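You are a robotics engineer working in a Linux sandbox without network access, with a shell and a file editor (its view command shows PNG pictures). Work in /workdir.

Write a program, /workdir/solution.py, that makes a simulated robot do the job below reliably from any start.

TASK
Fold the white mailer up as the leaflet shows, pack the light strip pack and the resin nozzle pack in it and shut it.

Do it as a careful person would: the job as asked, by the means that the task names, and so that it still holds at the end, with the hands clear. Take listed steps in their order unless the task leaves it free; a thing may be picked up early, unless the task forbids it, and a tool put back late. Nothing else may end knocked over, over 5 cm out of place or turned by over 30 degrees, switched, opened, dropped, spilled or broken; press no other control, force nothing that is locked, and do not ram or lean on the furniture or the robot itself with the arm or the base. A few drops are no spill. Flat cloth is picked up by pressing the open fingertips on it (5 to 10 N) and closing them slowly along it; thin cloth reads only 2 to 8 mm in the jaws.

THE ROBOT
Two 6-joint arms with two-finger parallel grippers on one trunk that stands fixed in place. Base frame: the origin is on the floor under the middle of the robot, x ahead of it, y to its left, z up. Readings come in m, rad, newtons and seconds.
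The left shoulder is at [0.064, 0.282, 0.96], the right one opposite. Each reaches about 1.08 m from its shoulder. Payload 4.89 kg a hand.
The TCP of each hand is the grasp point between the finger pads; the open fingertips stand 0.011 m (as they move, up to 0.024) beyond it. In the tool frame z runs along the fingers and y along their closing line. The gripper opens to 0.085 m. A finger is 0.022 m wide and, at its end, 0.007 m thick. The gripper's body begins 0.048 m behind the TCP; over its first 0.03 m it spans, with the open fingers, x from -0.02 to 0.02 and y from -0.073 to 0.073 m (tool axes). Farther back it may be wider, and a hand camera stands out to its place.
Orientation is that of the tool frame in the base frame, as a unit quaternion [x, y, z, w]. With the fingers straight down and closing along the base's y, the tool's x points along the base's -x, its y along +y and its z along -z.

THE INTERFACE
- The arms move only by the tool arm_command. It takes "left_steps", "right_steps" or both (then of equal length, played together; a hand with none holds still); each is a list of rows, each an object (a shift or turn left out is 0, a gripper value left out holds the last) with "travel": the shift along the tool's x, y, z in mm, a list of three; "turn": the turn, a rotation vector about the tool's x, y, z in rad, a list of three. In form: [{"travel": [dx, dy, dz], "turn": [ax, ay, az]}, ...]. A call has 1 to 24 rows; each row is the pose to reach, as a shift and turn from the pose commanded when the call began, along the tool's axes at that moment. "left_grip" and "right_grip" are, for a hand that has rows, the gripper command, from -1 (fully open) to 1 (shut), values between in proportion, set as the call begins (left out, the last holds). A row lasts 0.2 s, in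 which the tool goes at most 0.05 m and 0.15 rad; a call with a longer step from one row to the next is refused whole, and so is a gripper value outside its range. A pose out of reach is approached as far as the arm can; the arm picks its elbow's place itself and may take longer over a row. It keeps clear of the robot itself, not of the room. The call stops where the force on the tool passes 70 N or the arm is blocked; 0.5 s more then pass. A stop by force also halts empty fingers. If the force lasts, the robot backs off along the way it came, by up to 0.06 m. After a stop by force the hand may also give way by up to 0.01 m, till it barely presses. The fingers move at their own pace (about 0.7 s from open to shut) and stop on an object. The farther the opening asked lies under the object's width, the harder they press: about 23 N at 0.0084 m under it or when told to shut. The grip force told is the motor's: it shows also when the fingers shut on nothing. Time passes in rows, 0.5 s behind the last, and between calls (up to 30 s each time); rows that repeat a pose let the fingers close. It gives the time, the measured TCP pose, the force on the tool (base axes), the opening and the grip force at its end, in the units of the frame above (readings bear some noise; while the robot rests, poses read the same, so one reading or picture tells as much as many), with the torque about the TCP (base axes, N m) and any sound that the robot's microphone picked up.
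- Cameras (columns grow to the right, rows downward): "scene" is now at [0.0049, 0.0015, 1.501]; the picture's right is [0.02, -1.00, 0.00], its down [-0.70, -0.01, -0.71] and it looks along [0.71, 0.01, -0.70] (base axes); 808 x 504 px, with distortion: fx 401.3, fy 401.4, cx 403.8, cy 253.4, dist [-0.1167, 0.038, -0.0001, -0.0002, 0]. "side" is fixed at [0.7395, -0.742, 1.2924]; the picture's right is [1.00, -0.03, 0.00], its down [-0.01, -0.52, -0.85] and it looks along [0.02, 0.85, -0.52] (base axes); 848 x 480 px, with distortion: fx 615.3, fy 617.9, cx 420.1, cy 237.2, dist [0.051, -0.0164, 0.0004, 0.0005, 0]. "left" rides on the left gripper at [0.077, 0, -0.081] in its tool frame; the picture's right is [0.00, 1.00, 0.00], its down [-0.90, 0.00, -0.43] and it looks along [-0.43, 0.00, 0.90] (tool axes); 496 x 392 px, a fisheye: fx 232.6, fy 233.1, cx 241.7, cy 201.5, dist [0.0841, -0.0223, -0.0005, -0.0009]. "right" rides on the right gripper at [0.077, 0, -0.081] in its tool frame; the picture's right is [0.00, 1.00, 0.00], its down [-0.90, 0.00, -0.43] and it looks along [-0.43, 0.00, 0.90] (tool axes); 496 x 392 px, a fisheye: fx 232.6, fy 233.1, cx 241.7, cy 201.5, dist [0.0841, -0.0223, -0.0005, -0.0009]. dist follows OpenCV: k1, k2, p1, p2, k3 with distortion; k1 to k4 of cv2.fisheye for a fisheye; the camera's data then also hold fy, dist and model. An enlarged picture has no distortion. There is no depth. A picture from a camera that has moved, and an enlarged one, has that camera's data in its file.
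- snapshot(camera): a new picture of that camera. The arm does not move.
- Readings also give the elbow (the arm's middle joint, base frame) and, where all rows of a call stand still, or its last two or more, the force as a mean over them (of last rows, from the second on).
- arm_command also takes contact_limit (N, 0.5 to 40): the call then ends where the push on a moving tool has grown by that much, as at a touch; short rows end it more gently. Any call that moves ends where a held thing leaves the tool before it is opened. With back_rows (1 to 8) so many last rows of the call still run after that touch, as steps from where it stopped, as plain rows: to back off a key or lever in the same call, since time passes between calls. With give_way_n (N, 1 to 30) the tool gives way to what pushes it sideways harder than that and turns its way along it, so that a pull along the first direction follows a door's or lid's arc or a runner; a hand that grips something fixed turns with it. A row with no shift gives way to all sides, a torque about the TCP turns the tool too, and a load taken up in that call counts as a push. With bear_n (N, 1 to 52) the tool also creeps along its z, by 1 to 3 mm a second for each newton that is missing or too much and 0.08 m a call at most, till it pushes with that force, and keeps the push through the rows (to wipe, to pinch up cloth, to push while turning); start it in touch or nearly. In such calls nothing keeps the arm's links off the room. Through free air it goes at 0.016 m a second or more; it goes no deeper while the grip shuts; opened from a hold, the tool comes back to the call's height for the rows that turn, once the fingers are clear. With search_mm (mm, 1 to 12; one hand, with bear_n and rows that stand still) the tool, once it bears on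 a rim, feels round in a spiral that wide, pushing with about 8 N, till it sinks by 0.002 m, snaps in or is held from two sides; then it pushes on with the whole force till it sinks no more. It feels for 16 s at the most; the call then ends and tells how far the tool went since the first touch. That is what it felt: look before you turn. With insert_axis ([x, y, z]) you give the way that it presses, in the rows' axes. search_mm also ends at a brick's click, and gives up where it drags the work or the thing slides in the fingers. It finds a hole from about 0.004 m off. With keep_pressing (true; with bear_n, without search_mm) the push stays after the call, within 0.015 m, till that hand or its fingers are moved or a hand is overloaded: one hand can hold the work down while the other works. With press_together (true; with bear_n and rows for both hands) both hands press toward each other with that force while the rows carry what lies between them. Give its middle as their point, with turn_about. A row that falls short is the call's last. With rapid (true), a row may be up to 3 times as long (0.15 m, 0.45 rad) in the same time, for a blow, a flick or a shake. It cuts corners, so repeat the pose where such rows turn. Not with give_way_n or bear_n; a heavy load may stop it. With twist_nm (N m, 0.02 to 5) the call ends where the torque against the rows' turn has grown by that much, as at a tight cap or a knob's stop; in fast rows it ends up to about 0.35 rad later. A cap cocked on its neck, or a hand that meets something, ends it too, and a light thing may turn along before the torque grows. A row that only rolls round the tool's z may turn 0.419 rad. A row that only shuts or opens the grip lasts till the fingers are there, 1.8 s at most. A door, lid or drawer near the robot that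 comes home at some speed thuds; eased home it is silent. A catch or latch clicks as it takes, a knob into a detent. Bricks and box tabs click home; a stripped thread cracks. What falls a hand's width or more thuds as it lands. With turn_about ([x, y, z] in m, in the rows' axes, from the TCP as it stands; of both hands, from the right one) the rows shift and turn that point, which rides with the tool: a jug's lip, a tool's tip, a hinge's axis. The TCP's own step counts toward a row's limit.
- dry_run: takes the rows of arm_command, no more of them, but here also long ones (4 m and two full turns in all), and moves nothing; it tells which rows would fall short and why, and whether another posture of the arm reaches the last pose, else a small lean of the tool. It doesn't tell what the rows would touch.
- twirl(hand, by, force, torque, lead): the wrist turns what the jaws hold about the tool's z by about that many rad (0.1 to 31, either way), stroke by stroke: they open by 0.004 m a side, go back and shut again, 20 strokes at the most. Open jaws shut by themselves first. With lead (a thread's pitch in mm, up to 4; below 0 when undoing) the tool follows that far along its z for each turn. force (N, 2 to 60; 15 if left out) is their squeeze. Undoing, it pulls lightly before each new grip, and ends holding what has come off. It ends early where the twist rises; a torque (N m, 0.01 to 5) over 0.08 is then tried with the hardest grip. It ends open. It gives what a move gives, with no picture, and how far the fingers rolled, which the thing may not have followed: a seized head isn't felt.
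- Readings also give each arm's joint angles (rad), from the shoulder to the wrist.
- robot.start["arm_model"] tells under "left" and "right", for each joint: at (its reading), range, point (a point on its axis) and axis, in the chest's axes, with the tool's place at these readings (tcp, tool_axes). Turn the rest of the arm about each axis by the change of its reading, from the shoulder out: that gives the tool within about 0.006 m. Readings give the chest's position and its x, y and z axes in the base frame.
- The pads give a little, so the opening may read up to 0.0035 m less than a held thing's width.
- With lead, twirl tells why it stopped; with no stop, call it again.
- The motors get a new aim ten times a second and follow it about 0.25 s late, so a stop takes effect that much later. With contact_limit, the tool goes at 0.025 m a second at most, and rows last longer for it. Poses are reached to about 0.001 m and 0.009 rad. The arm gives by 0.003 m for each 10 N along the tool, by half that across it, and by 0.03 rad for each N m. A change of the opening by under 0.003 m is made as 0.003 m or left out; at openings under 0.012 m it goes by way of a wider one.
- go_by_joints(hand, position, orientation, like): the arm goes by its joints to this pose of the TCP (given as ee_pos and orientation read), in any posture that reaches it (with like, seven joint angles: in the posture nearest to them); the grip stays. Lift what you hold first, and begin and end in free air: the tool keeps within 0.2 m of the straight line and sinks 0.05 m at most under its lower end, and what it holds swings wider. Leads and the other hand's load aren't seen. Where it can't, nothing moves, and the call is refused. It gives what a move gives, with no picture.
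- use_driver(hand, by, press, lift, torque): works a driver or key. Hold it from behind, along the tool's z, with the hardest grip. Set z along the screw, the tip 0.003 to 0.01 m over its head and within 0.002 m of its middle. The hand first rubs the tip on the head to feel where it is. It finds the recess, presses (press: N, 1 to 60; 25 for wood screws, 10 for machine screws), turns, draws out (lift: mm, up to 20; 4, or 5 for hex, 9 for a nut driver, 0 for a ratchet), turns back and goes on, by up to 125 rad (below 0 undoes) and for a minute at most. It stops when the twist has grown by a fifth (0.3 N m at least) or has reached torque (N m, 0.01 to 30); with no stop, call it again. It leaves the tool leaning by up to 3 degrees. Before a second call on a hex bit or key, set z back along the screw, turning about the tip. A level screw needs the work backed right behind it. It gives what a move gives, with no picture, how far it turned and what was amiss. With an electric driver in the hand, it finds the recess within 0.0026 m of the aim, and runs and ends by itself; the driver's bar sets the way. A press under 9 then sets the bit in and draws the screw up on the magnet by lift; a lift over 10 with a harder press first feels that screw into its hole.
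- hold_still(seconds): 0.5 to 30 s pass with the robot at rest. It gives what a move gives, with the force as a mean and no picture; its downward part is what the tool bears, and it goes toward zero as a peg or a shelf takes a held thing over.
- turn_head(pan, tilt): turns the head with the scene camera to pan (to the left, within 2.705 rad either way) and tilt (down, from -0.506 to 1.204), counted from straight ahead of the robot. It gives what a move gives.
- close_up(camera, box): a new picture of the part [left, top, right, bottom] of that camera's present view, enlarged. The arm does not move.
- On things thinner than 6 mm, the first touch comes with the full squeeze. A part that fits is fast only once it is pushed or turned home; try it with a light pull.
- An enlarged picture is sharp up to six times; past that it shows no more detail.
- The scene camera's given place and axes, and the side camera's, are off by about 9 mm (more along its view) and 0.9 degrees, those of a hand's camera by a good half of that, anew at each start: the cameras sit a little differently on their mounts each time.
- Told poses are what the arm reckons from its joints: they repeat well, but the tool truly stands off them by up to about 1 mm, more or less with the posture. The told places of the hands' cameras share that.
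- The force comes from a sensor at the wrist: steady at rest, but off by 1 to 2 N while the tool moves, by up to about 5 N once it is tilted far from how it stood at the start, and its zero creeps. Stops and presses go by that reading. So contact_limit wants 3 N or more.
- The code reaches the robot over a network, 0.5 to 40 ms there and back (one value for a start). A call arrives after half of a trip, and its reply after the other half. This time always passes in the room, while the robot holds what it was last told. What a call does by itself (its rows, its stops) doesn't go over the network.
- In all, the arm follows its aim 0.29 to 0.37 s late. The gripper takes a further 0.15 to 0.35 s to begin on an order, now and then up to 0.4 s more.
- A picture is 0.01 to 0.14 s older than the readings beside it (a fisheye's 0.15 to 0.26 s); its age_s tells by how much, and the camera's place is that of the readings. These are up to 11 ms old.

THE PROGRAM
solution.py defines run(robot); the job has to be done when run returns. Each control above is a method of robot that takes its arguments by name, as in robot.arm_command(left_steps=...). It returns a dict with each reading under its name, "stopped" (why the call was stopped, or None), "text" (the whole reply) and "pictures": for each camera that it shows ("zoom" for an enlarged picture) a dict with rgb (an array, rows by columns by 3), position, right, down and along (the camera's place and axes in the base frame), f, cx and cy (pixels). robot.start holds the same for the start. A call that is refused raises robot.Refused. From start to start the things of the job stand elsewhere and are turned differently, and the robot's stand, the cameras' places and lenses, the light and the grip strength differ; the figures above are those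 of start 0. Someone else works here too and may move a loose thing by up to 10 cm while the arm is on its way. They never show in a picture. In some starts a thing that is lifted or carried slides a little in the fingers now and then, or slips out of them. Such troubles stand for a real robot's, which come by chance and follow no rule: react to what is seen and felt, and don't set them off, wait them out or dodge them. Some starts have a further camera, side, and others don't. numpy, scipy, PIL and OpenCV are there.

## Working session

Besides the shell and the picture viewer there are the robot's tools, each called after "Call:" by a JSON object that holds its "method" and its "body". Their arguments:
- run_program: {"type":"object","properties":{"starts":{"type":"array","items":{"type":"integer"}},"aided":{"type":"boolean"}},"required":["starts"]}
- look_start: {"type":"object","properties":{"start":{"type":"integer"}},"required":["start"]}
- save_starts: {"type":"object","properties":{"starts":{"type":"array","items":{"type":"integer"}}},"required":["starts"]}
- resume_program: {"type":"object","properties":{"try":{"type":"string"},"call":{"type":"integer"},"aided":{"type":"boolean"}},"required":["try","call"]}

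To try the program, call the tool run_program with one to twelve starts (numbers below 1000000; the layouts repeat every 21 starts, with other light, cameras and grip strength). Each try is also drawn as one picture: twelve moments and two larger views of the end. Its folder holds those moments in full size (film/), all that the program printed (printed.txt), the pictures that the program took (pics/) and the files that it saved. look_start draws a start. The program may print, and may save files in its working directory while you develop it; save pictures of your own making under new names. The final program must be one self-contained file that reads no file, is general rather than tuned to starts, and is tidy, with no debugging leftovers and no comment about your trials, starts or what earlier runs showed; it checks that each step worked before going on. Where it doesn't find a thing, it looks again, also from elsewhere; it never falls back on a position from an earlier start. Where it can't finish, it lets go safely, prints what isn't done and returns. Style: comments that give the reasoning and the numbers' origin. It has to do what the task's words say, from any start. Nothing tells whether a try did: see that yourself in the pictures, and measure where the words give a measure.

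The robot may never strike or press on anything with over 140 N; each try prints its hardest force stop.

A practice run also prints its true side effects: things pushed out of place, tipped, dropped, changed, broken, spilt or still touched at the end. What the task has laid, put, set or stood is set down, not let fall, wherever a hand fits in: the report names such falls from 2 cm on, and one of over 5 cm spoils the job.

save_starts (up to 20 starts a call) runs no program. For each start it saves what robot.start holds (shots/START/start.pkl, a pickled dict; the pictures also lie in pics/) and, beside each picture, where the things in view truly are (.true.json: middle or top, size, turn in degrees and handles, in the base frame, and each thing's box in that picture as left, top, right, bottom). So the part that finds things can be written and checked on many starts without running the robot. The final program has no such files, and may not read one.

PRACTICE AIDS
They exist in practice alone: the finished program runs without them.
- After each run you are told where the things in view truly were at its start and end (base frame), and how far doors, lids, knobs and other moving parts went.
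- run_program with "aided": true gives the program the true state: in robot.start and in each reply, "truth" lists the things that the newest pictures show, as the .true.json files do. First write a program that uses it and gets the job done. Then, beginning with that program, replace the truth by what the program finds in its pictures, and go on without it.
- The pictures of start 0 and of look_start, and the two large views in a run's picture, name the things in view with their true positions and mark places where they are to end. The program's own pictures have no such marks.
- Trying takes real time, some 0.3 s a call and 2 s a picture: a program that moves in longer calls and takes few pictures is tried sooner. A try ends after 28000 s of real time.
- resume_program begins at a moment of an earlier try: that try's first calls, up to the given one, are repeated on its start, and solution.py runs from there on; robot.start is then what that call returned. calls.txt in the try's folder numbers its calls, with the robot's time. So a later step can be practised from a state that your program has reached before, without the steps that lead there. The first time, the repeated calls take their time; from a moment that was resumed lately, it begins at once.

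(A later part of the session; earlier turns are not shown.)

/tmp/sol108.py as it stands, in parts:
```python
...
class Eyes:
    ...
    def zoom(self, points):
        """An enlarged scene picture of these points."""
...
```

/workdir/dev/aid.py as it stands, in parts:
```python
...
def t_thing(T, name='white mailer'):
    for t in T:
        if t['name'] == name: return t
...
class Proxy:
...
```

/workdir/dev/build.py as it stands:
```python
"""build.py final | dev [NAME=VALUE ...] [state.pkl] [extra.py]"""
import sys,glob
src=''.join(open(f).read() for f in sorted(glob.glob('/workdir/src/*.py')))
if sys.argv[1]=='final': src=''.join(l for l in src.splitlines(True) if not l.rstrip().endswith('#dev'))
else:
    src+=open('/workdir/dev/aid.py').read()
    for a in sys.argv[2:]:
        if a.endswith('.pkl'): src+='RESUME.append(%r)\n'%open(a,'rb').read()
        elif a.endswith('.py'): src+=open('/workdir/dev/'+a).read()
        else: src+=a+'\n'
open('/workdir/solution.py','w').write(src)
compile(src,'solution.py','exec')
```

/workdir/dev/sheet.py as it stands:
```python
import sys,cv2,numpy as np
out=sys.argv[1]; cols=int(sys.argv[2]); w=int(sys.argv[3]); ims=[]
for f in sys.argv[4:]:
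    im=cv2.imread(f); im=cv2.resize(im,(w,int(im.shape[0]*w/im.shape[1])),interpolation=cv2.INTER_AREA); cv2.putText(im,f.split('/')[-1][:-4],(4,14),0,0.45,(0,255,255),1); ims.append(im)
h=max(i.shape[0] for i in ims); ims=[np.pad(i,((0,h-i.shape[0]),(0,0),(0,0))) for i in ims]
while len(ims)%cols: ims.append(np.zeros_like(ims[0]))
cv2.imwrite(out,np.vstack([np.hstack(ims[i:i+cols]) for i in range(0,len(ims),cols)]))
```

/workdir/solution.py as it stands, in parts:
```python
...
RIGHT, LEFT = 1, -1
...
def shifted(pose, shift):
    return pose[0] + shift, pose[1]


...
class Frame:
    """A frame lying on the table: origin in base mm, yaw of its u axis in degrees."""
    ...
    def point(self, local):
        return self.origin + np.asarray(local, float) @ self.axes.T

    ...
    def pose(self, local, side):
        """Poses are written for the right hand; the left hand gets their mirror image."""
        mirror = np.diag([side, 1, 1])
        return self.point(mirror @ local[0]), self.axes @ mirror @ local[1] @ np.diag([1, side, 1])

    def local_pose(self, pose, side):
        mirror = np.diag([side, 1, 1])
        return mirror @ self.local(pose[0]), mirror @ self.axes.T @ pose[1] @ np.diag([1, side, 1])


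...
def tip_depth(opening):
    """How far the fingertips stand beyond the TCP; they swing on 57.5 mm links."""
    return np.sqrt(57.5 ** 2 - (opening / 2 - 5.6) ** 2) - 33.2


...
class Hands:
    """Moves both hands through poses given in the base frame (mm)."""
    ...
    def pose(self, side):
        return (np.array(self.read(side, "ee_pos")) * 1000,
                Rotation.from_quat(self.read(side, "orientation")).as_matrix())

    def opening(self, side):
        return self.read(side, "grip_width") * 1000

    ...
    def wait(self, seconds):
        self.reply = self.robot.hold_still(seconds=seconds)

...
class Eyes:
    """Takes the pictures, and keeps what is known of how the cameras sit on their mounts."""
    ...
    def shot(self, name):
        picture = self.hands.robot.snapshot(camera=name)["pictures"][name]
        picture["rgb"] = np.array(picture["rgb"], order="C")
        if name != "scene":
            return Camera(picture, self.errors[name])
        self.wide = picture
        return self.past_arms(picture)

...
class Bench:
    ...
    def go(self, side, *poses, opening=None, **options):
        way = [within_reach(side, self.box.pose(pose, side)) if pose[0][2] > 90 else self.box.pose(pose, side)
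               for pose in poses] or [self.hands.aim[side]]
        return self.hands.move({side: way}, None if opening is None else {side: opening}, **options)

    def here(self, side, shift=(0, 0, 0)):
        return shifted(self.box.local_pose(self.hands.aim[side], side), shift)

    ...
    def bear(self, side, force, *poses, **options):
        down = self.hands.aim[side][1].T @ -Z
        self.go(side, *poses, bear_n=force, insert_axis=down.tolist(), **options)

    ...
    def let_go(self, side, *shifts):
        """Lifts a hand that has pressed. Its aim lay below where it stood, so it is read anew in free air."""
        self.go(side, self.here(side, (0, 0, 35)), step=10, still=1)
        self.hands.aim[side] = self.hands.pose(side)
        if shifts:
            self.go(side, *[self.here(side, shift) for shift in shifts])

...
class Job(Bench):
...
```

View /tmp/s.png

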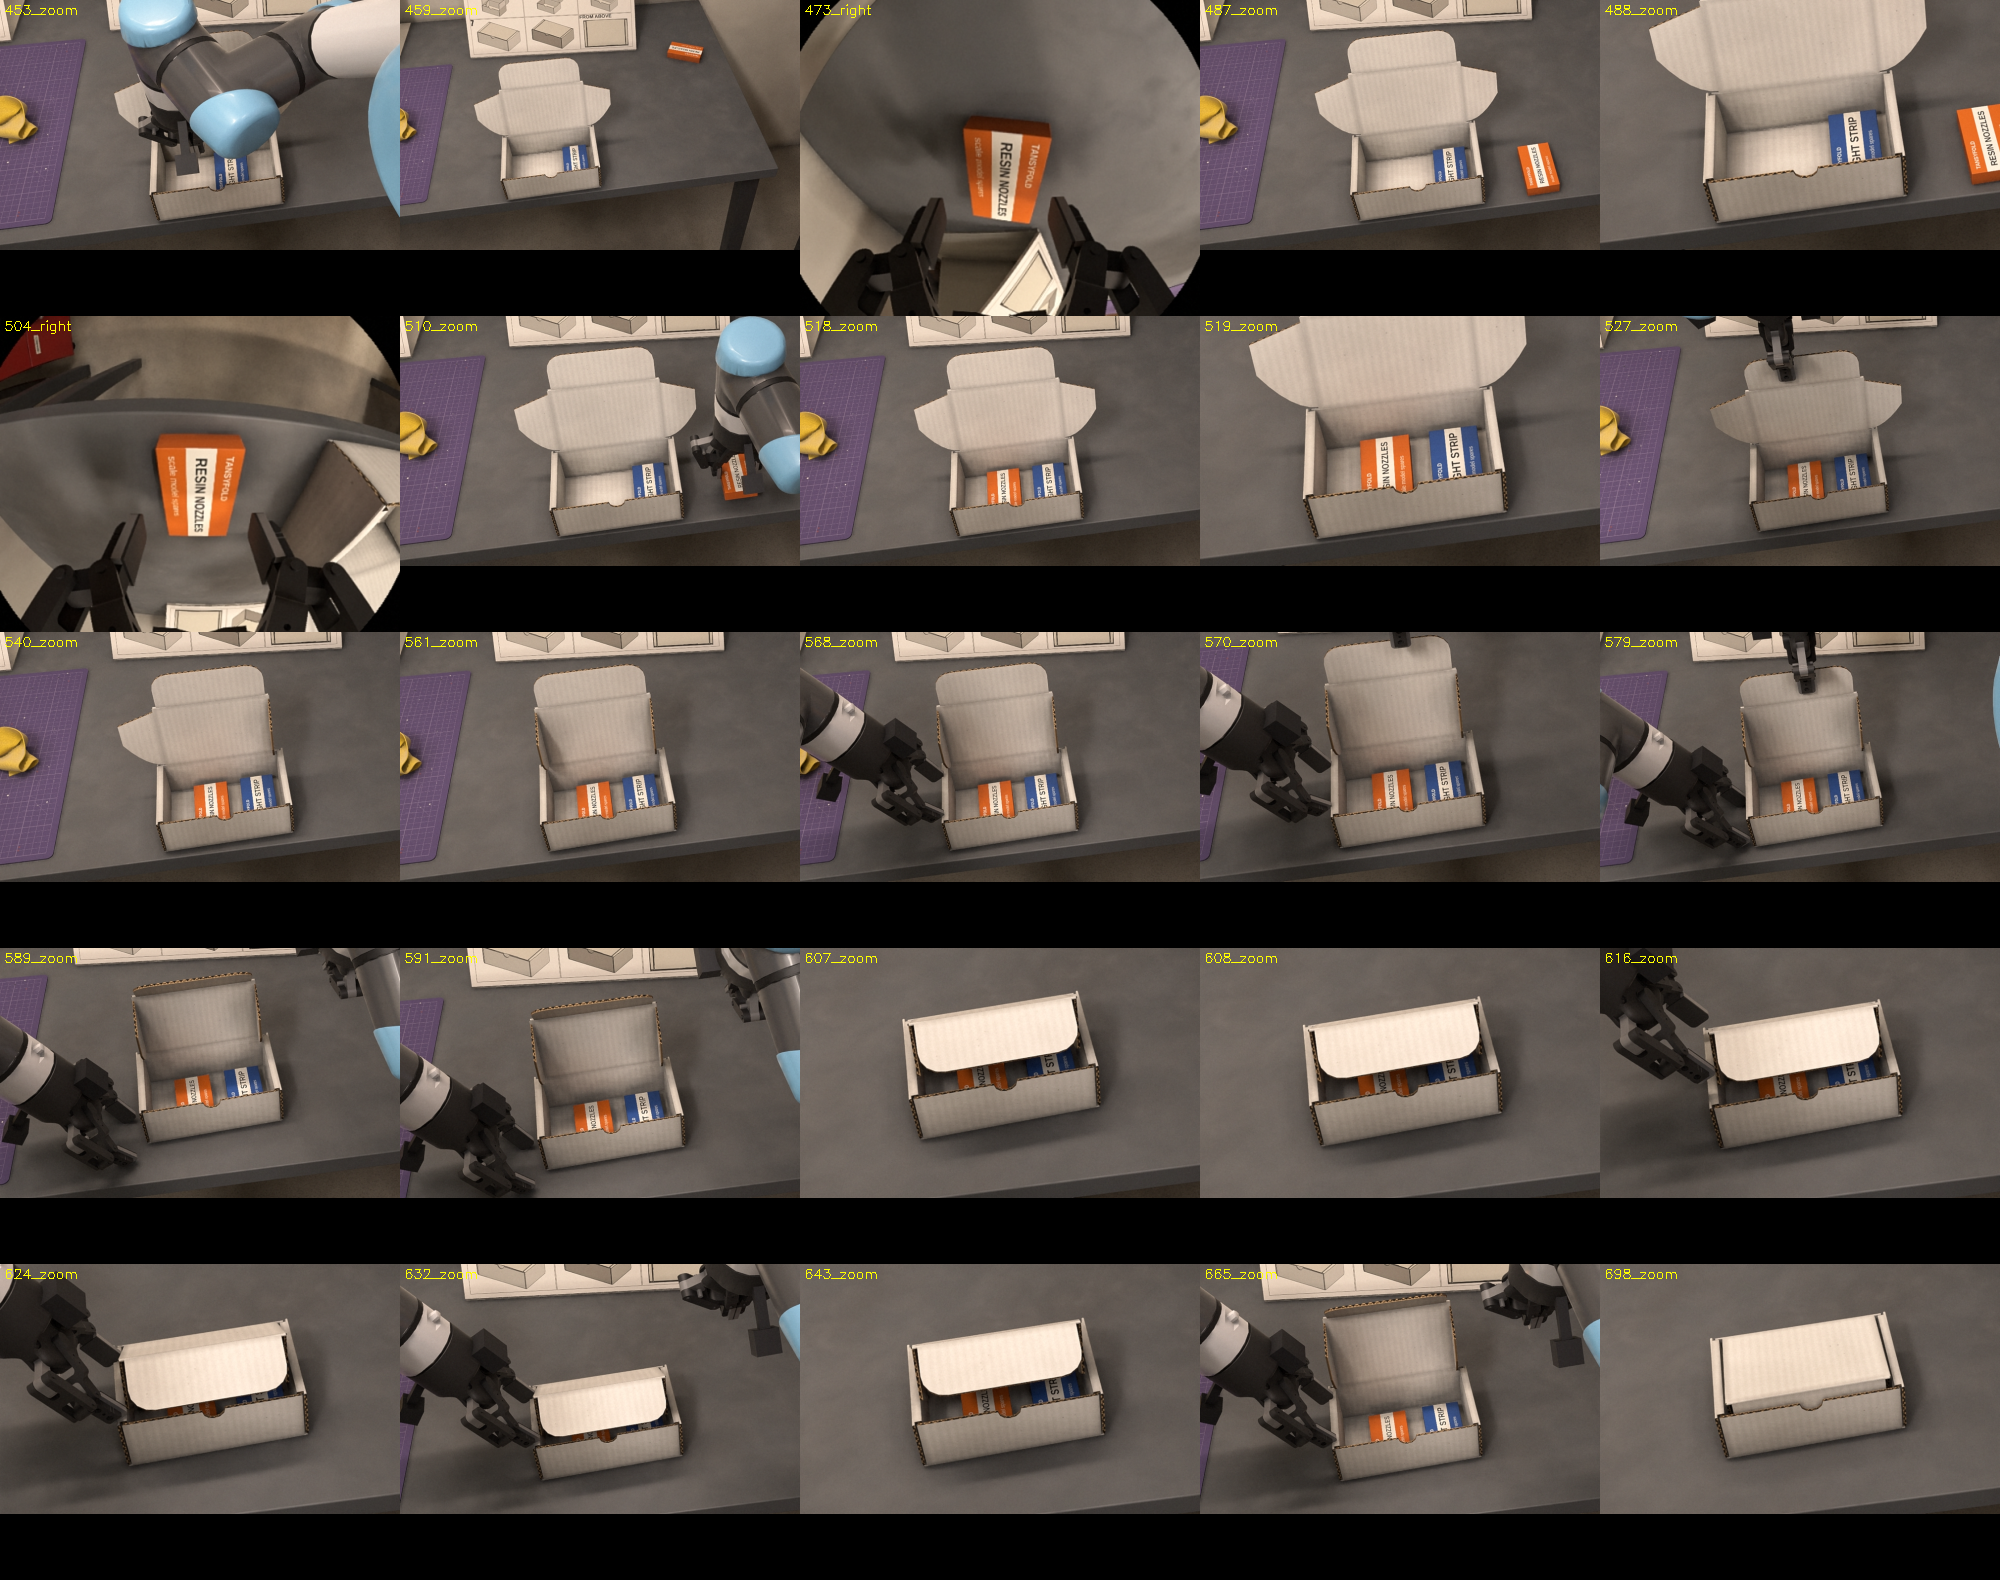

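```bash
cd /workdir/runs/113_start343/pics && python3 /workdir/dev/sheet.py /tmp/s.png 2 808 {568_zoom,570_zoom,579_zoom,589_zoom}.png; cat /workdir/dev/xi3.py | head -40; cat /workdir/dev/xh1.py
```

```text
def run(robot):
    p = Proxy(robot); job = Job.__new__(Job); job.hands = H = Hands(p); job.eyes = Eyes(H); job.box = Frame([665, 46, 730], -89)
    job.eyes.shot('scene'); true_box(job)
    def angles():
        job.eyes.zoom(job.box.point([(-200, -110, 0), (200, 110, 220)])); A = t_angles(p.T); m = t_thing(p.T)
        return 'front %.1f ears %.0f %.0f outs %.1f %.1f' % tuple(A.get(k, np.nan) for k in ('front', 'left front ear', 'right front ear', 'left wall', 'right wall'))
    def tip(s):
        q, R = job.box.local_pose(H.pose(s), s); return (q + R @ [0, 0, tip_depth(H.opening(s))]).round(1)
    stops = 0
    for i in range(CYCLES):
        job.go(LEFT, *map(on_front, np.linspace(130, 40, 6)), step=15)
        job.go(LEFT, job.here(LEFT, (20, -40, 0)))
        job.let_go(RIGHT)
        if i % 5 == 0: true_box(job)
        arc = [held(BASE_HOLD._replace(point=(32, 65 - 42 * c, 3 + 42 * s))) for c, s in map(cos_sin, (45, 30, 12))]
        job.go(RIGHT, *arc, step=6); job.press(RIGHT, 28)
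        try:
            job.go(LEFT, job.here(LEFT, (0, 0, 5)), still=1); H.aim[LEFT] = H.pose(LEFT)
            job.go(LEFT, on_front(30), still=1); H.aim[LEFT] = H.pose(LEFT)
            job.go(LEFT, *map(on_front, np.linspace(30, 130, 11)), step=8, still=2)
            if i % 10 == 0: print(i, 'at 130', angles())
            job.go(LEFT, *map(on_front, np.linspace(130, 143, 3)[1:]), step=3, still=3)
            if i % 10 == 0: print(i, "ok", angles(), H.force(LEFT).round(), H.force(RIGHT).round(), tip(RIGHT))
        except Trouble as t:
            stops += 1
            print(i, 'STOP', str(t)[18:70], angles(), tip(LEFT), tip(RIGHT), H.force(LEFT).round(), H.force(RIGHT).round())
            H.aim = {s: H.pose(s) for s in HAND}
    print('stops', stops)

_ti = Job.tuck_in
def bad(self, side):
    Job.tuck_in = _ti
    way = [on_tuck(*row) for row in np.linspace((-8, 15, -8), (8, 114, 0), 10)]
    self.travel(side, way[0], 34, height=240)
    self.go(side, *way, step=6)
    self.go(side, *map(astride, np.linspace(8, 60, 13)), step=6, still=2)
    self.log('BAD lid 60', side)
    self.go(side, *[on_top(*pair) for pair in np.linspace((60, -22), (62, 0), 5)], step=5, still=2)
    self.go(side, *[on_top(*pair) for pair in np.linspace((62, 0), (86, 5), 6)], step=5, still=2)
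    self.folds.update({"lid": 90, "tuck": 90})
    self.unsure.clear()
Job.tuck_in = bad
MAX_TROUBLES = 6
```

View /tmp/s.png

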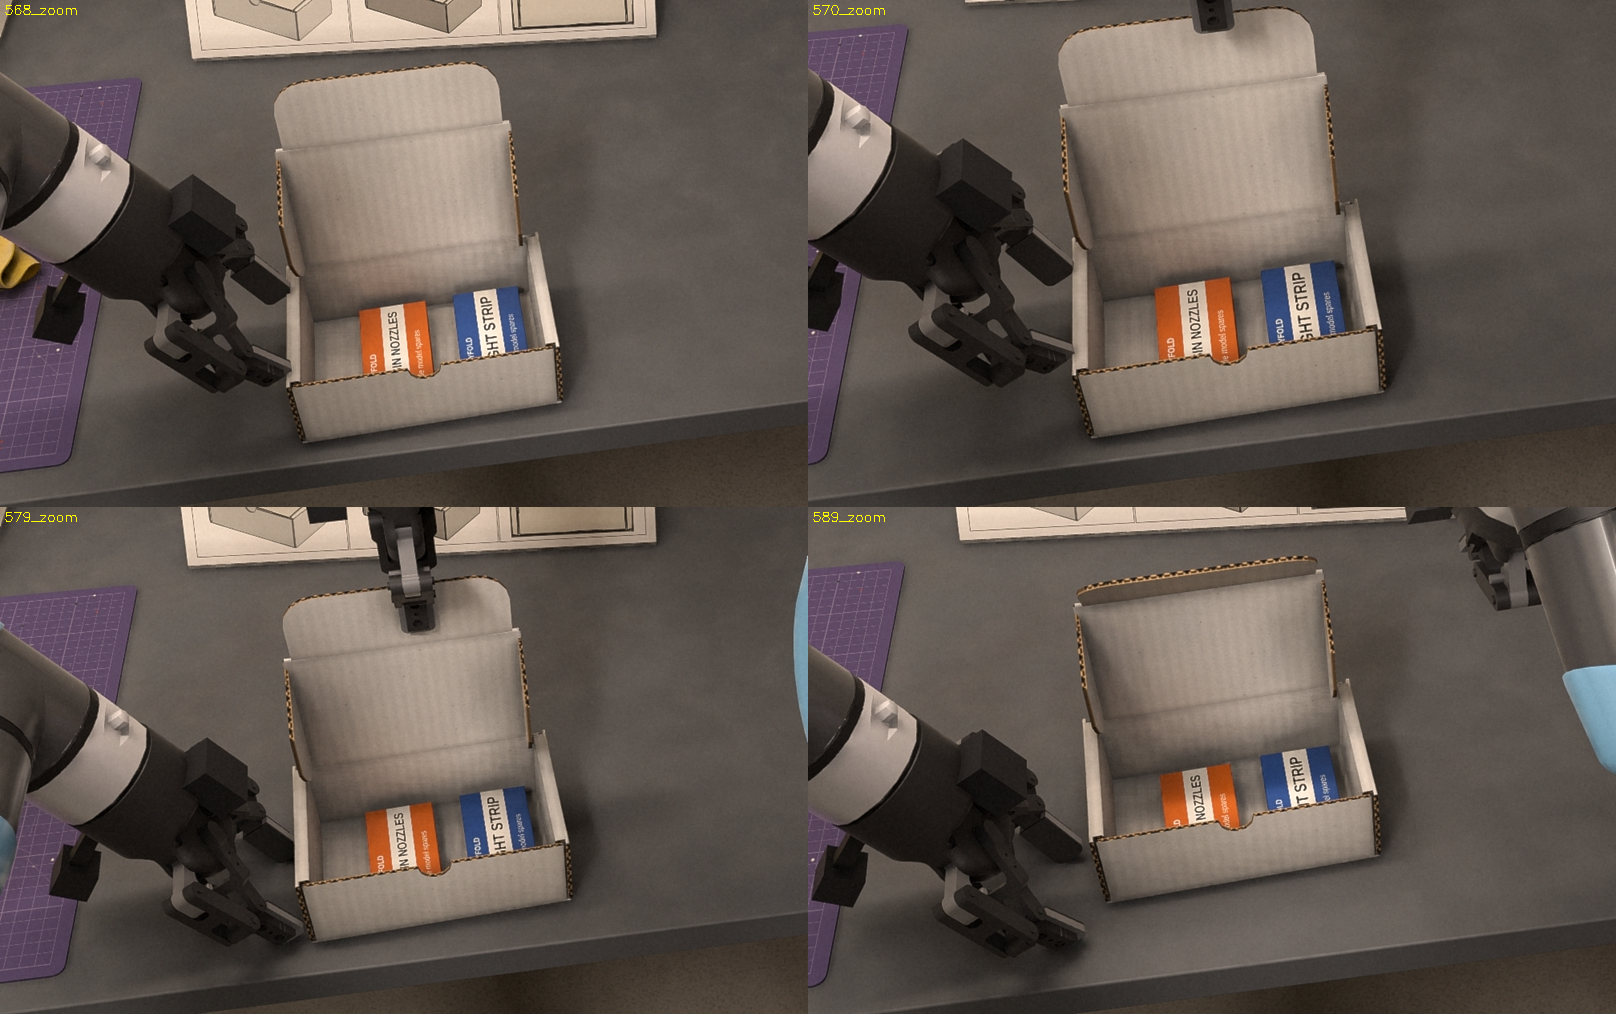

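```bash
cd /workdir && grep -n "WALL_HOLD =" /tmp/sol0*.py /tmp/sol1*.py | cut -c1-150; python3 - <<'EOF'
import glob,re
# the pictures of the last step: those after the last wing
for d in sorted(glob.glob('/workdir/runs/113_*')+glob.glob('/workdir/runs/107_*')):
    z=sorted(glob.glob(d+'/pics/*zoom.png')); print(d.split('/')[-1],[f.split('/')[-1][:3] for f in z[-10:]])
EOF
grep -n "keep_pressing" runs/101_start322/calls.log | tail -6 | cut -c1-250; sed -n '/shut the lid/,$p' runs/101_start322/full.log | cut -c1-200 | head -30
```

```text
/tmp/sol091.py:1401:WALL_HOLD = Hold((91, -3, 62), attitude(out=32, spin=90), 70)
/tmp/sol099.py:1411:WALL_HOLD = Hold((91, -3, 62), attitude(out=32, spin=90), 70)
/tmp/sol102.py:1429:WALL_HOLD = Hold((89, -3, 62), attitude(out=32, spin=90), 70)
/tmp/sol108.py:1436:WALL_HOLD = Hold((89, -3, 62), attitude(out=32, spin=90), 70)
107_start336 ['492', '501', '506', '508', '512', '514', '519', '527', '546', '547']
107_start337 ['468', '477', '482', '484', '488', '491', '496', '503', '520', '521']
107_start338 ['510', '519', '524', '526', '530', '532', '537', '545', '562', '563']
107_start339 ['517', '526', '531', '533', '537', '539', '544', '552', '571', '572']
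107_start340 ['486', '495', '500', '502', '506', '508', '513', '521', '538', '539']
107_start341 ['510', '511', '512', '514', '521', '530', '531', '532', '534', '540']
107_start342 ['463', '472', '477', '479', '483', '485', '490', '498', '517', '518']
107_start343 ['564', '572', '577', '579', '584', '586', '591', '598', '617', '618']
107_start344 ['516', '524', '530', '532', '536', '538', '543', '550', '567', '568']
107_start346 ['481', '490', '495', '497', '501', '503', '509', '516', '535', '536']
107_start347 ['590', '598', '604', '606', '610', '612', '617', '624', '642', '643']
107_start356 ['664', '667', '675', '677', '681', '684', '690', '697', '715', '716']
113_start341 ['478', '486', '491', '494', '498', '500', '505', '512', '531', '532']
113_start343 ['649', '653', '655', '657', '665', '682', '683', '688', '697', '698']
113_start347 ['541', '550', '555', '557', '561', '563', '568', '576', '594', '595']
113_start403 ['514', '523', '528', '530', '534', '536', '541', '549', '568', '569']
113_start412 ['538', '547', '552', '554', '558', '560', '566', '573', '592', '593']
113_start422 ['494', '499', '502', '506', '508', '513', '520', '539', '541', '542']
113_start453 ['496', '504', '509', '512', '516', '518', '523', '530', '549', '550']
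113_start468 ['476', '485', '490', '492', '496', '498', '503', '511', '530', '531']
276:#383 t=837.0 [-1] n=8 {} {'bear_n': 24, 'keep_pressing': True} e=[[0.1, 0.0, 0.0]] F=[[-2.0, -0.0, 3.0], [-3.0, -1.0, 24.0]] | 
277:#384 t=839.1 [1] n=7 {} {'bear_n': 25, 'keep_pressing': True} e=[[-0.9, 0.2, 0.0]] F=[[-7.0, -4.0, 23.0], [-2.0, -1.0, 23.0]] | 
366:#510 t=1069.4 [-1] n=7 {} {'bear_n': 12, 'keep_pressing': True} e=[[0.9, -0.1, 0.0]] F=[[-0.0, 0.0, 1.0], [-1.0, -0.0, 11.0]] | 
381:#530 t=1126.4 [1] n=7 {} {'bear_n': 12, 'keep_pressing': True} e=[[0.4, -0.2, 0.0]] F=[[0.0, -1.0, 10.0], [1.0, -0.0, -1.0]] | 
395:#549 t=1180.9 [-1] n=9 {} {'bear_n': 25, 'keep_pressing': True} e=[[1.0, 1.0, 0.0]] F=[[0.0, -0.0, 1.0], [-1.0, -1.0, 20.0]] | 
400:#556 t=1196.9 [1] n=7 {} {'bear_n': 12, 'keep_pressing': True} e=[[1.0, 0.1, 0.0]] F=[[-0.0, -2.0, 11.0], [-0.0, 1.0, 23.0]] | 
== shut the lid #542 t=1165 real 2063 
  look #544 0.89 moved [0 0] 0.0 | box [-1  1  1] -0 t0  | lid:-4/nan tuck:1/nan
  station [  72.  -239.6] 1.9 [43.5 43.4]
  look #546 0.87 moved [0 0] 0.0 | box [-1  1  1] -0 t0 lid=-4 tuck=2 | Lin:89/94
  felt 786.7 w72
  look #550 0.88 moved [0 0] 0.0 | box [-1  1  1] -0 t0 Lfe=90 | Lin:89/94
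  look #552 0.87 moved [0 0] -0.0 | box [-1  1  1] -0 t0  | tuck:3/2 Lin:89/94
  look #557 0.86 moved [0 0] 0.1 | box [-1  0  1] -1 t0 tuck=6 lid=-2 | lid:0/-2 tuck:1/6 Lin:89/94
  tuck bent: #559 t=1204 [ 20  72 159] F [ 4 -3  9] w3 box [-1  1  1] -1 t0 tuck=107 lid=-18 back=89
  look #565 0.89 moved [0 0] 0.1 | box [-1  1  1] -1 t0 lid=-8 tuck=54 | lid:-9/-8 tuck:57/54 Lin:89/94
  BAD lid 60: #570 t=1239 [  0 -26  94] F [ 0 -2  3] w35 box [0 1 1] -1 t0 tuck=109 lid=56 back=91
  lid home: #577 t=1250 [  0 -35  66] F [ 1 -1  2] w34 box [0 1 1] -1 t0 lid=86 tuck=50
  look #583 0.71 moved [1 0] 0.0 | box [0 1 1] -1 t0  | 
  lid 198.25609 176.99591
  share light strip pack 0.01
  share resin nozzle pack 0.014
END #586 real 2306
```

```bash
cd /workdir && python3 - <<'EOF'
import glob,re,cv2,numpy as np
ims=[]
for d in sorted(glob.glob('/workdir/runs/113_*')+glob.glob('/workdir/runs/107_*')):
    if '107_start341' in d or '113_start343' in d: continue
    z=sorted(glob.glob(d+'/pics/*zoom.png')); k=-7 if '422' in d else -6
    row=[]
    for f in (z[k],z[k+3]):
        im=cv2.imread(f)[130:470,130:470].copy(); im=cv2.convertScaleAbs(im,alpha=1.3); cv2.putText(im,d[-12:]+' '+f[-12:-9],(4,14),0,0.5,(0,255,255),1); row.append(im)
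    ims.append(np.hstack(row))
cv2.imwrite('/tmp/s.png',np.vstack([np.hstack(ims[i:i+3]) for i in range(0,18,3)]))
EOF
grep -h -A1 "== shut the lid" -A6 runs/{069,075,077,080,085,100,101}_*/full.log | grep felt | tr '\n' ' '
```

```text
  felt 785.2 w74   felt 786.2 w73   felt 786.6 w72   felt 783.5 w75   felt 786.3 w72   felt 784.8 w75   felt 786.0 w72   felt 786.3 w71   felt 786.1 w72   felt 784.3 w73   felt 786.0 w72   felt 785.9 w74   felt 785.8 w74   felt 785.8 w72   felt 785.8 w72   felt 783.9 w72   felt 782.8 w72   felt 782.2 w71   felt 785.6 w72   felt 783.7 w72   felt 787.3 w73   felt 787.6 w74   felt 786.7 w72   felt 786.9 w72   felt 787.2 w73 
```

View /tmp/s.png

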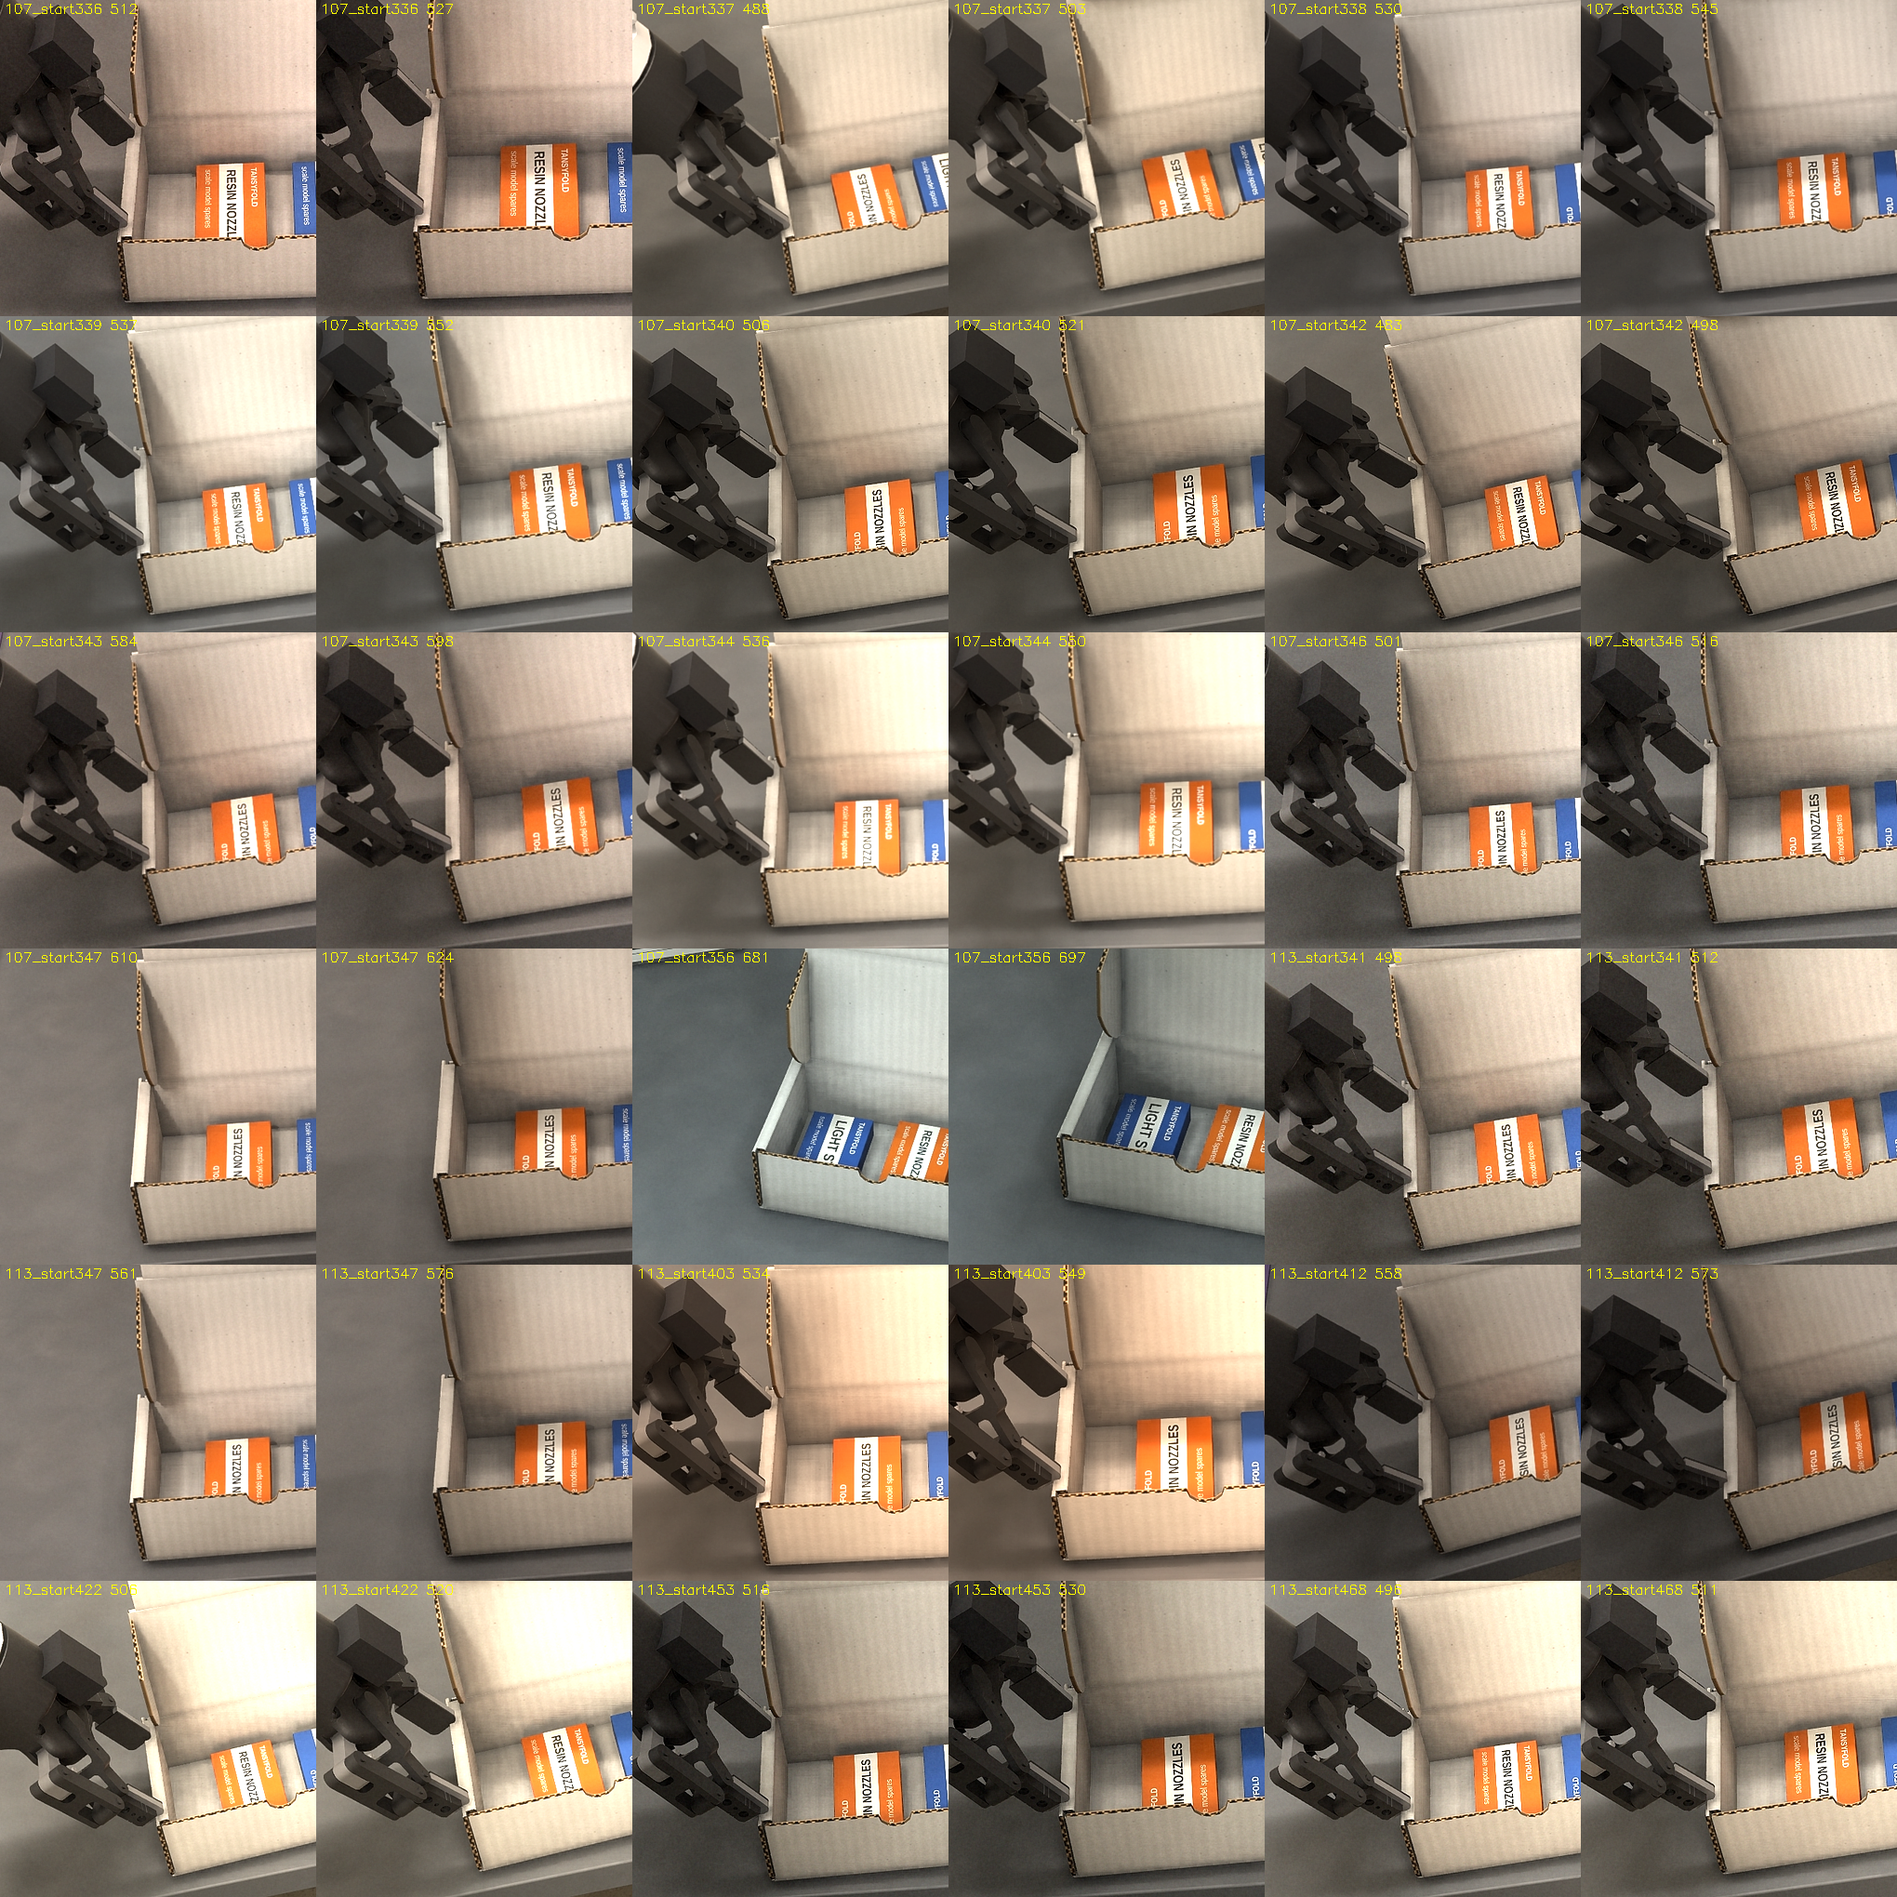

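```bash
cd /workdir && cat > dev/xj1.py <<'EOF'
def run(robot):
    p = Proxy(robot); job = Job.__new__(Job); job.hands = H = Hands(p); job.eyes = Eyes(H); job.box = Frame([665, 46, 730], -89)
    job.eyes.shot('scene')
    def tb():
        job.eyes.zoom(job.box.point([(-120, -70, 0), (120, 70, 220)])); m = t_thing(p.T)
        return Frame([m['centre'][0]*1000, m['centre'][1]*1000, 730], m['yaw'])
    def tip(tag, s=LEFT):
        b = tb(); q, R = b.local_pose(H.pose(s), s)
        print(tag, 't%.0f' % H.reply['time_s'], (q + R @ [0, 0, tip_depth(H.opening(s))]).round(1), 'w%.1f' % H.opening(s), 'F', (b.axes.T @ H.force(s) * [s, 1, 1]).round(), 'lean %.1f' % np.degrees(np.arctan2(-R[0, 2], -R[2, 2])), 'box', b.origin[:2], b.yaw)
        return b
    job.box = tip('hover')
    start = job.here(LEFT)
    for du, force in VARIANTS:
        job.go(LEFT, shifted(start, (du, 0, 0)), opening=70, still=2); H.aim[LEFT] = H.pose(LEFT)
        print('--- du', du, 'force', force)
        job.go(LEFT, job.here(LEFT, (0, 0, -15)), step=5, contact_limit=12)
        job.go(LEFT, job.here(LEFT, (0, 0, -22)), step=3, contact_limit=6); tip(' touch')
        job.bear(LEFT, force, still=8, keep_pressing=True); tip(' bear')
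        H.wait(10); tip(' 10 s'); H.wait(30); tip(' 40 s')
        job.let_go(LEFT)
VARIANTS = [(0, 25), (-3, 25), (-3, 16), (-5, 25)]
EOF
python3 dev/build.py dev xj1.py
```

```text
(no output)
```

Call:
{"method": "resume_program", "body": {"try": "113_start343", "call": 507, "aided": true}}

```text
start 343: the program ran to its end; ended at 1344 s after 50 calls; force stops 0; side effects: none; picture: runs/114_start343/film.png
truly, at the start (base frame, m): white mailer middle [0.8, -0.012, 0.731], turned 42.0 degrees; light strip pack middle [0.81, -0.276, 0.738], turned 71.0 degrees; white mailer inside top [0.798, -0.009, 0.733], turned 42.0 degrees; resin nozzle pack middle [0.986, -0.298, 0.738], turned 64.0 degrees; white mailer tuck flap middle [0.637, 0.168, 0.731], turned to -0.0 degrees (shut 90.0, open 0.0); white mailer left lid wing middle [0.616, 0.045, 0.731], turned to 0.0 degrees (shut 90.0, open 0.0); white mailer lid middle [0.689, 0.11, 0.731], turned to -0.0 degrees (shut 90.0, open 0.0); white mailer left back ear middle [0.665, -0.024, 0.731], turned to 0.0 degrees (shut 90.0, open 0.0); white mailer back wall middle [0.744, 0.05, 0.731], turned to -0.0 degrees (shut 90.0, open 0.0); white mailer right lid wing middle [0.762, 0.177, 0.731], turned to 0.0 degrees (shut 90.0, open 0.0); white mailer left inner wall middle [0.664, -0.135, 0.731], turned to 0.0 degrees (shut 90.0, open 0.0); white mailer left outer wall middle [0.713, -0.091, 0.731], turned to -0.0 degrees (shut 90.0, open 0.0); white mailer left wall top middle [0.688, -0.113, 0.731], turned to 0.0 degrees (shut 90.0, open 0.0); white mailer right back ear middle [0.826, 0.121, 0.731], turned to 0.0 degrees (shut 90.0, open 0.0); white mailer left front ear middle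 [0.775, -0.146, 0.731], turned to -0.0 degrees (shut 90.0, open 0.0); water bottle cap middle [0.36, -0.7, 1.051], turned 180.0 degrees
truly, at the end (base frame, m): white mailer middle [0.665, 0.04, 0.731], turned -87.0 degrees; light strip pack middle [0.671, -0.007, 0.741], turned 3.0 degrees; white mailer inside top [0.669, 0.04, 0.733], turned -87.0 degrees; resin nozzle pack middle [0.665, 0.06, 0.741], turned 4.0 degrees; white mailer left lid wing middle [0.696, 0.119, 0.845], turned to 89.6 degrees (shut 90.0, open 0.0); white mailer left wall top middle [0.661, 0.125, 0.791], turned to 88.1 degrees (shut 90.0, open 0.0); white mailer left outer wall middle [0.661, 0.128, 0.761], turned to 89.5 degrees (shut 90.0, open 0.0); white mailer left inner wall middle [0.661, 0.121, 0.762], turned to 91.2 degrees (shut 90.0, open 0.0); white mailer left front ear middle [0.63, 0.123, 0.76], turned to 89.5 degrees (shut 90.0, open 0.0); white mailer left back ear middle [0.691, 0.126, 0.759], turned to 89.5 degrees (shut 90.0, open 0.0); white mailer lid middle [0.722, 0.043, 0.843], turned to -4.2 degrees (shut 90.0, open 0.0); white mailer front wall middle [0.611, 0.037, 0.761], turned to 89.6 degrees (shut 90.0, open 0.0); white mailer back wall middle [0.719, 0.042, 0.761], turned to 90.5 degrees (shut 90.0, open 0.0); white mailer tuck flap middle [0.726, 0.043, 0.921], turned to 1.4 degrees (shut 90.0, open 0.0); white mailer right lid wing middle [0.705, -0.034, 0.845], turned to 93.2 degrees (shut 90.0, open 0.0); white mailer right wall top middle [0.67, -0.046, 0.791], turned to 90.2 degrees (shut 90.0, open 0.0)
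truly, parts that move: white mailer tuck flap turns from 90 (shut) to 0 (open) degrees: -0 at the start, -0 to 12.1 on the way, 1.4 at the end; white mailer left lid wing turns from 90 (shut) to 0 (open) degrees: 0 at the start, 0 to 150.3 on the way, 89.6 at the end; white mailer lid turns from 90 (shut) to 0 (open) degrees: -0 at the start, -25.7 to 7.2 on the way, -4.2 at the end; white mailer left back ear turns from 90 (shut) to 0 (open) degrees: 0 at the start, -16 to 147.6 on the way, 89.5 at the end; white mailer back wall turns from 90 (shut) to 0 (open) degrees: -0 at the start, -0 to 143.4 on the way, 90.5 at the end; white mailer right lid wing turns from 90 (shut) to 0 (open) degrees: 0 at the start, 0 to 157 on the way, 93.2 at the end; white mailer left inner wall turns from 90 (shut) to 0 (open) degrees: 0 at the start, 0 to 111.1 on the way, 91.2 at the end; white mailer left outer wall turns from 90 (shut) to 0 (open) degrees: -0 at the start, -0 to 91.3 on the way, 89.5 at the end
hover t1139 [88.8 -2.4 85.9] w70.4 F [-0. -1. -3.] lean 31.8 box [664.  47.] -87.0
--- du 0 force 25
 touch t1144 [89.3 -3.1 61.1] w70.8 F [ 1. -1. -1.] lean 31.8 box [665.  47.] -87.0
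 bear t1147 [90.5 -2.7 58.5] w75.6 F [ 2. -4. 19.] lean 32.6 box [665.  47.] -87.0
 10 s t1158 [90.4 -2.9 58.5] w75.6 F [ 3. -4. 25.] lean 32.7 box [665.  47.] -87.0
 40 s t1188 [91.4 -2.6 57.9] w75.6 F [ 4. -4. 24.] lean 32.6 box [665.  46.] -87.0
--- du -3 force 25
 touch t1195 [88.4 -3.2 61.8] w70.4 F [ 0. -1. -2.] lean 31.9 box [665.  44.] -87.0
 bear t1198 [90.  -2.8 59. ] w75.6 F [ 1. -3. 19.] lean 32.5 box [665.  44.] -87.0
 10 s t1209 [90.  -2.8 58.9] w75.6 F [ 2. -5. 24.] lean 32.6 box [665.  44.] -87.0
 40 s t1239 [90.7 -2.4 58. ] w76.4 F [ 3. -4. 24.] lean 32.5 box [665.  44.] -87.0
--- du -3 force 16
 touch t1247 [90.5 -2.8 60.1] w70.4 F [ 0. -1. -1.] lean 31.9 box [665.  42.] -87.0
 bear t1249 [91.  -2.5 59. ] w72.8 F [ 1. -3. 14.] lean 32.4 box [665.  42.] -87.0
 10 s t1260 [91.  -2.4 59. ] w72.8 F [ 1. -3. 16.] lean 32.4 box [665.  42.] -87.0
 40 s t1290 [91.  -2.4 58.9] w72.8 F [ 1. -3. 16.] lean 32.4 box [665.  42.] -87.0
--- du -5 force 25
 touch t1298 [90.6 -2.8 60.7] w70.4 F [ 1. -1. -1.] lean 31.9 box [665.  41.] -87.0
 bear t1300 [91.6 -2.6 58.1] w75.6 F [ 2. -4. 19.] lean 32.7 box [665.  41.] -87.0
 10 s t1311 [91.6 -2.6 58.1] w75.6 F [ 3. -4. 24.] lean 32.7 box [665.  41.] -87.0
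 40 s t1342 [91.7 -3.4 57.8] w75.6 F [ 3. -4. 24.] lean 32.7 box [666.  41.] -87.0
```

```bash
cd /workdir && ls runs/114_start343/pics | grep png | tr '\n' ' '; python3 - <<'EOF'
import glob,cv2,numpy as np
z=sorted(glob.glob('/workdir/runs/114_start343/pics/*zoom.png'))
fs=[z[0],z[1],z[2],z[4],z[5],z[6]]
ims=[]
for f in fs:
    im=cv2.imread(f)[220:440,170:370]; im=cv2.resize(cv2.convertScaleAbs(im,alpha=1.6),None,fx=2.4,fy=2.4,interpolation=cv2.INTER_CUBIC); cv2.putText(im,f[-12:-9],(4,14),0,0.5,(0,255,255),1); ims.append(im)
for n,(y,x) in (('568',(200,170)),('570',(180,140))):
    im=cv2.imread(f'/workdir/runs/113_start343/pics/{n}_zoom.png')[y:y+220,x:x+200]; im=cv2.resize(cv2.convertScaleAbs(im,alpha=1.6),None,fx=2.4,fy=2.4,interpolation=cv2.INTER_CUBIC); cv2.putText(im,n,(4,14),0,0.5,(0,255,255),1); ims.append(im)
cv2.imwrite('/tmp/s.png',np.vstack([np.hstack(ims[:4]),np.hstack(ims[4:])]))
EOF
```

```text
564_zoom.png 565_scene.png 566_zoom.png 570_zoom.png 572_zoom.png 574_zoom.png 576_zoom.png 582_zoom.png 584_zoom.png 587_zoom.png 589_zoom.png 595_zoom.png 597_zoom.png 599_zoom.png 602_zoom.png 608_zoom.png 610_zoom.png 612_zoom.png 614_zoom.png 
```

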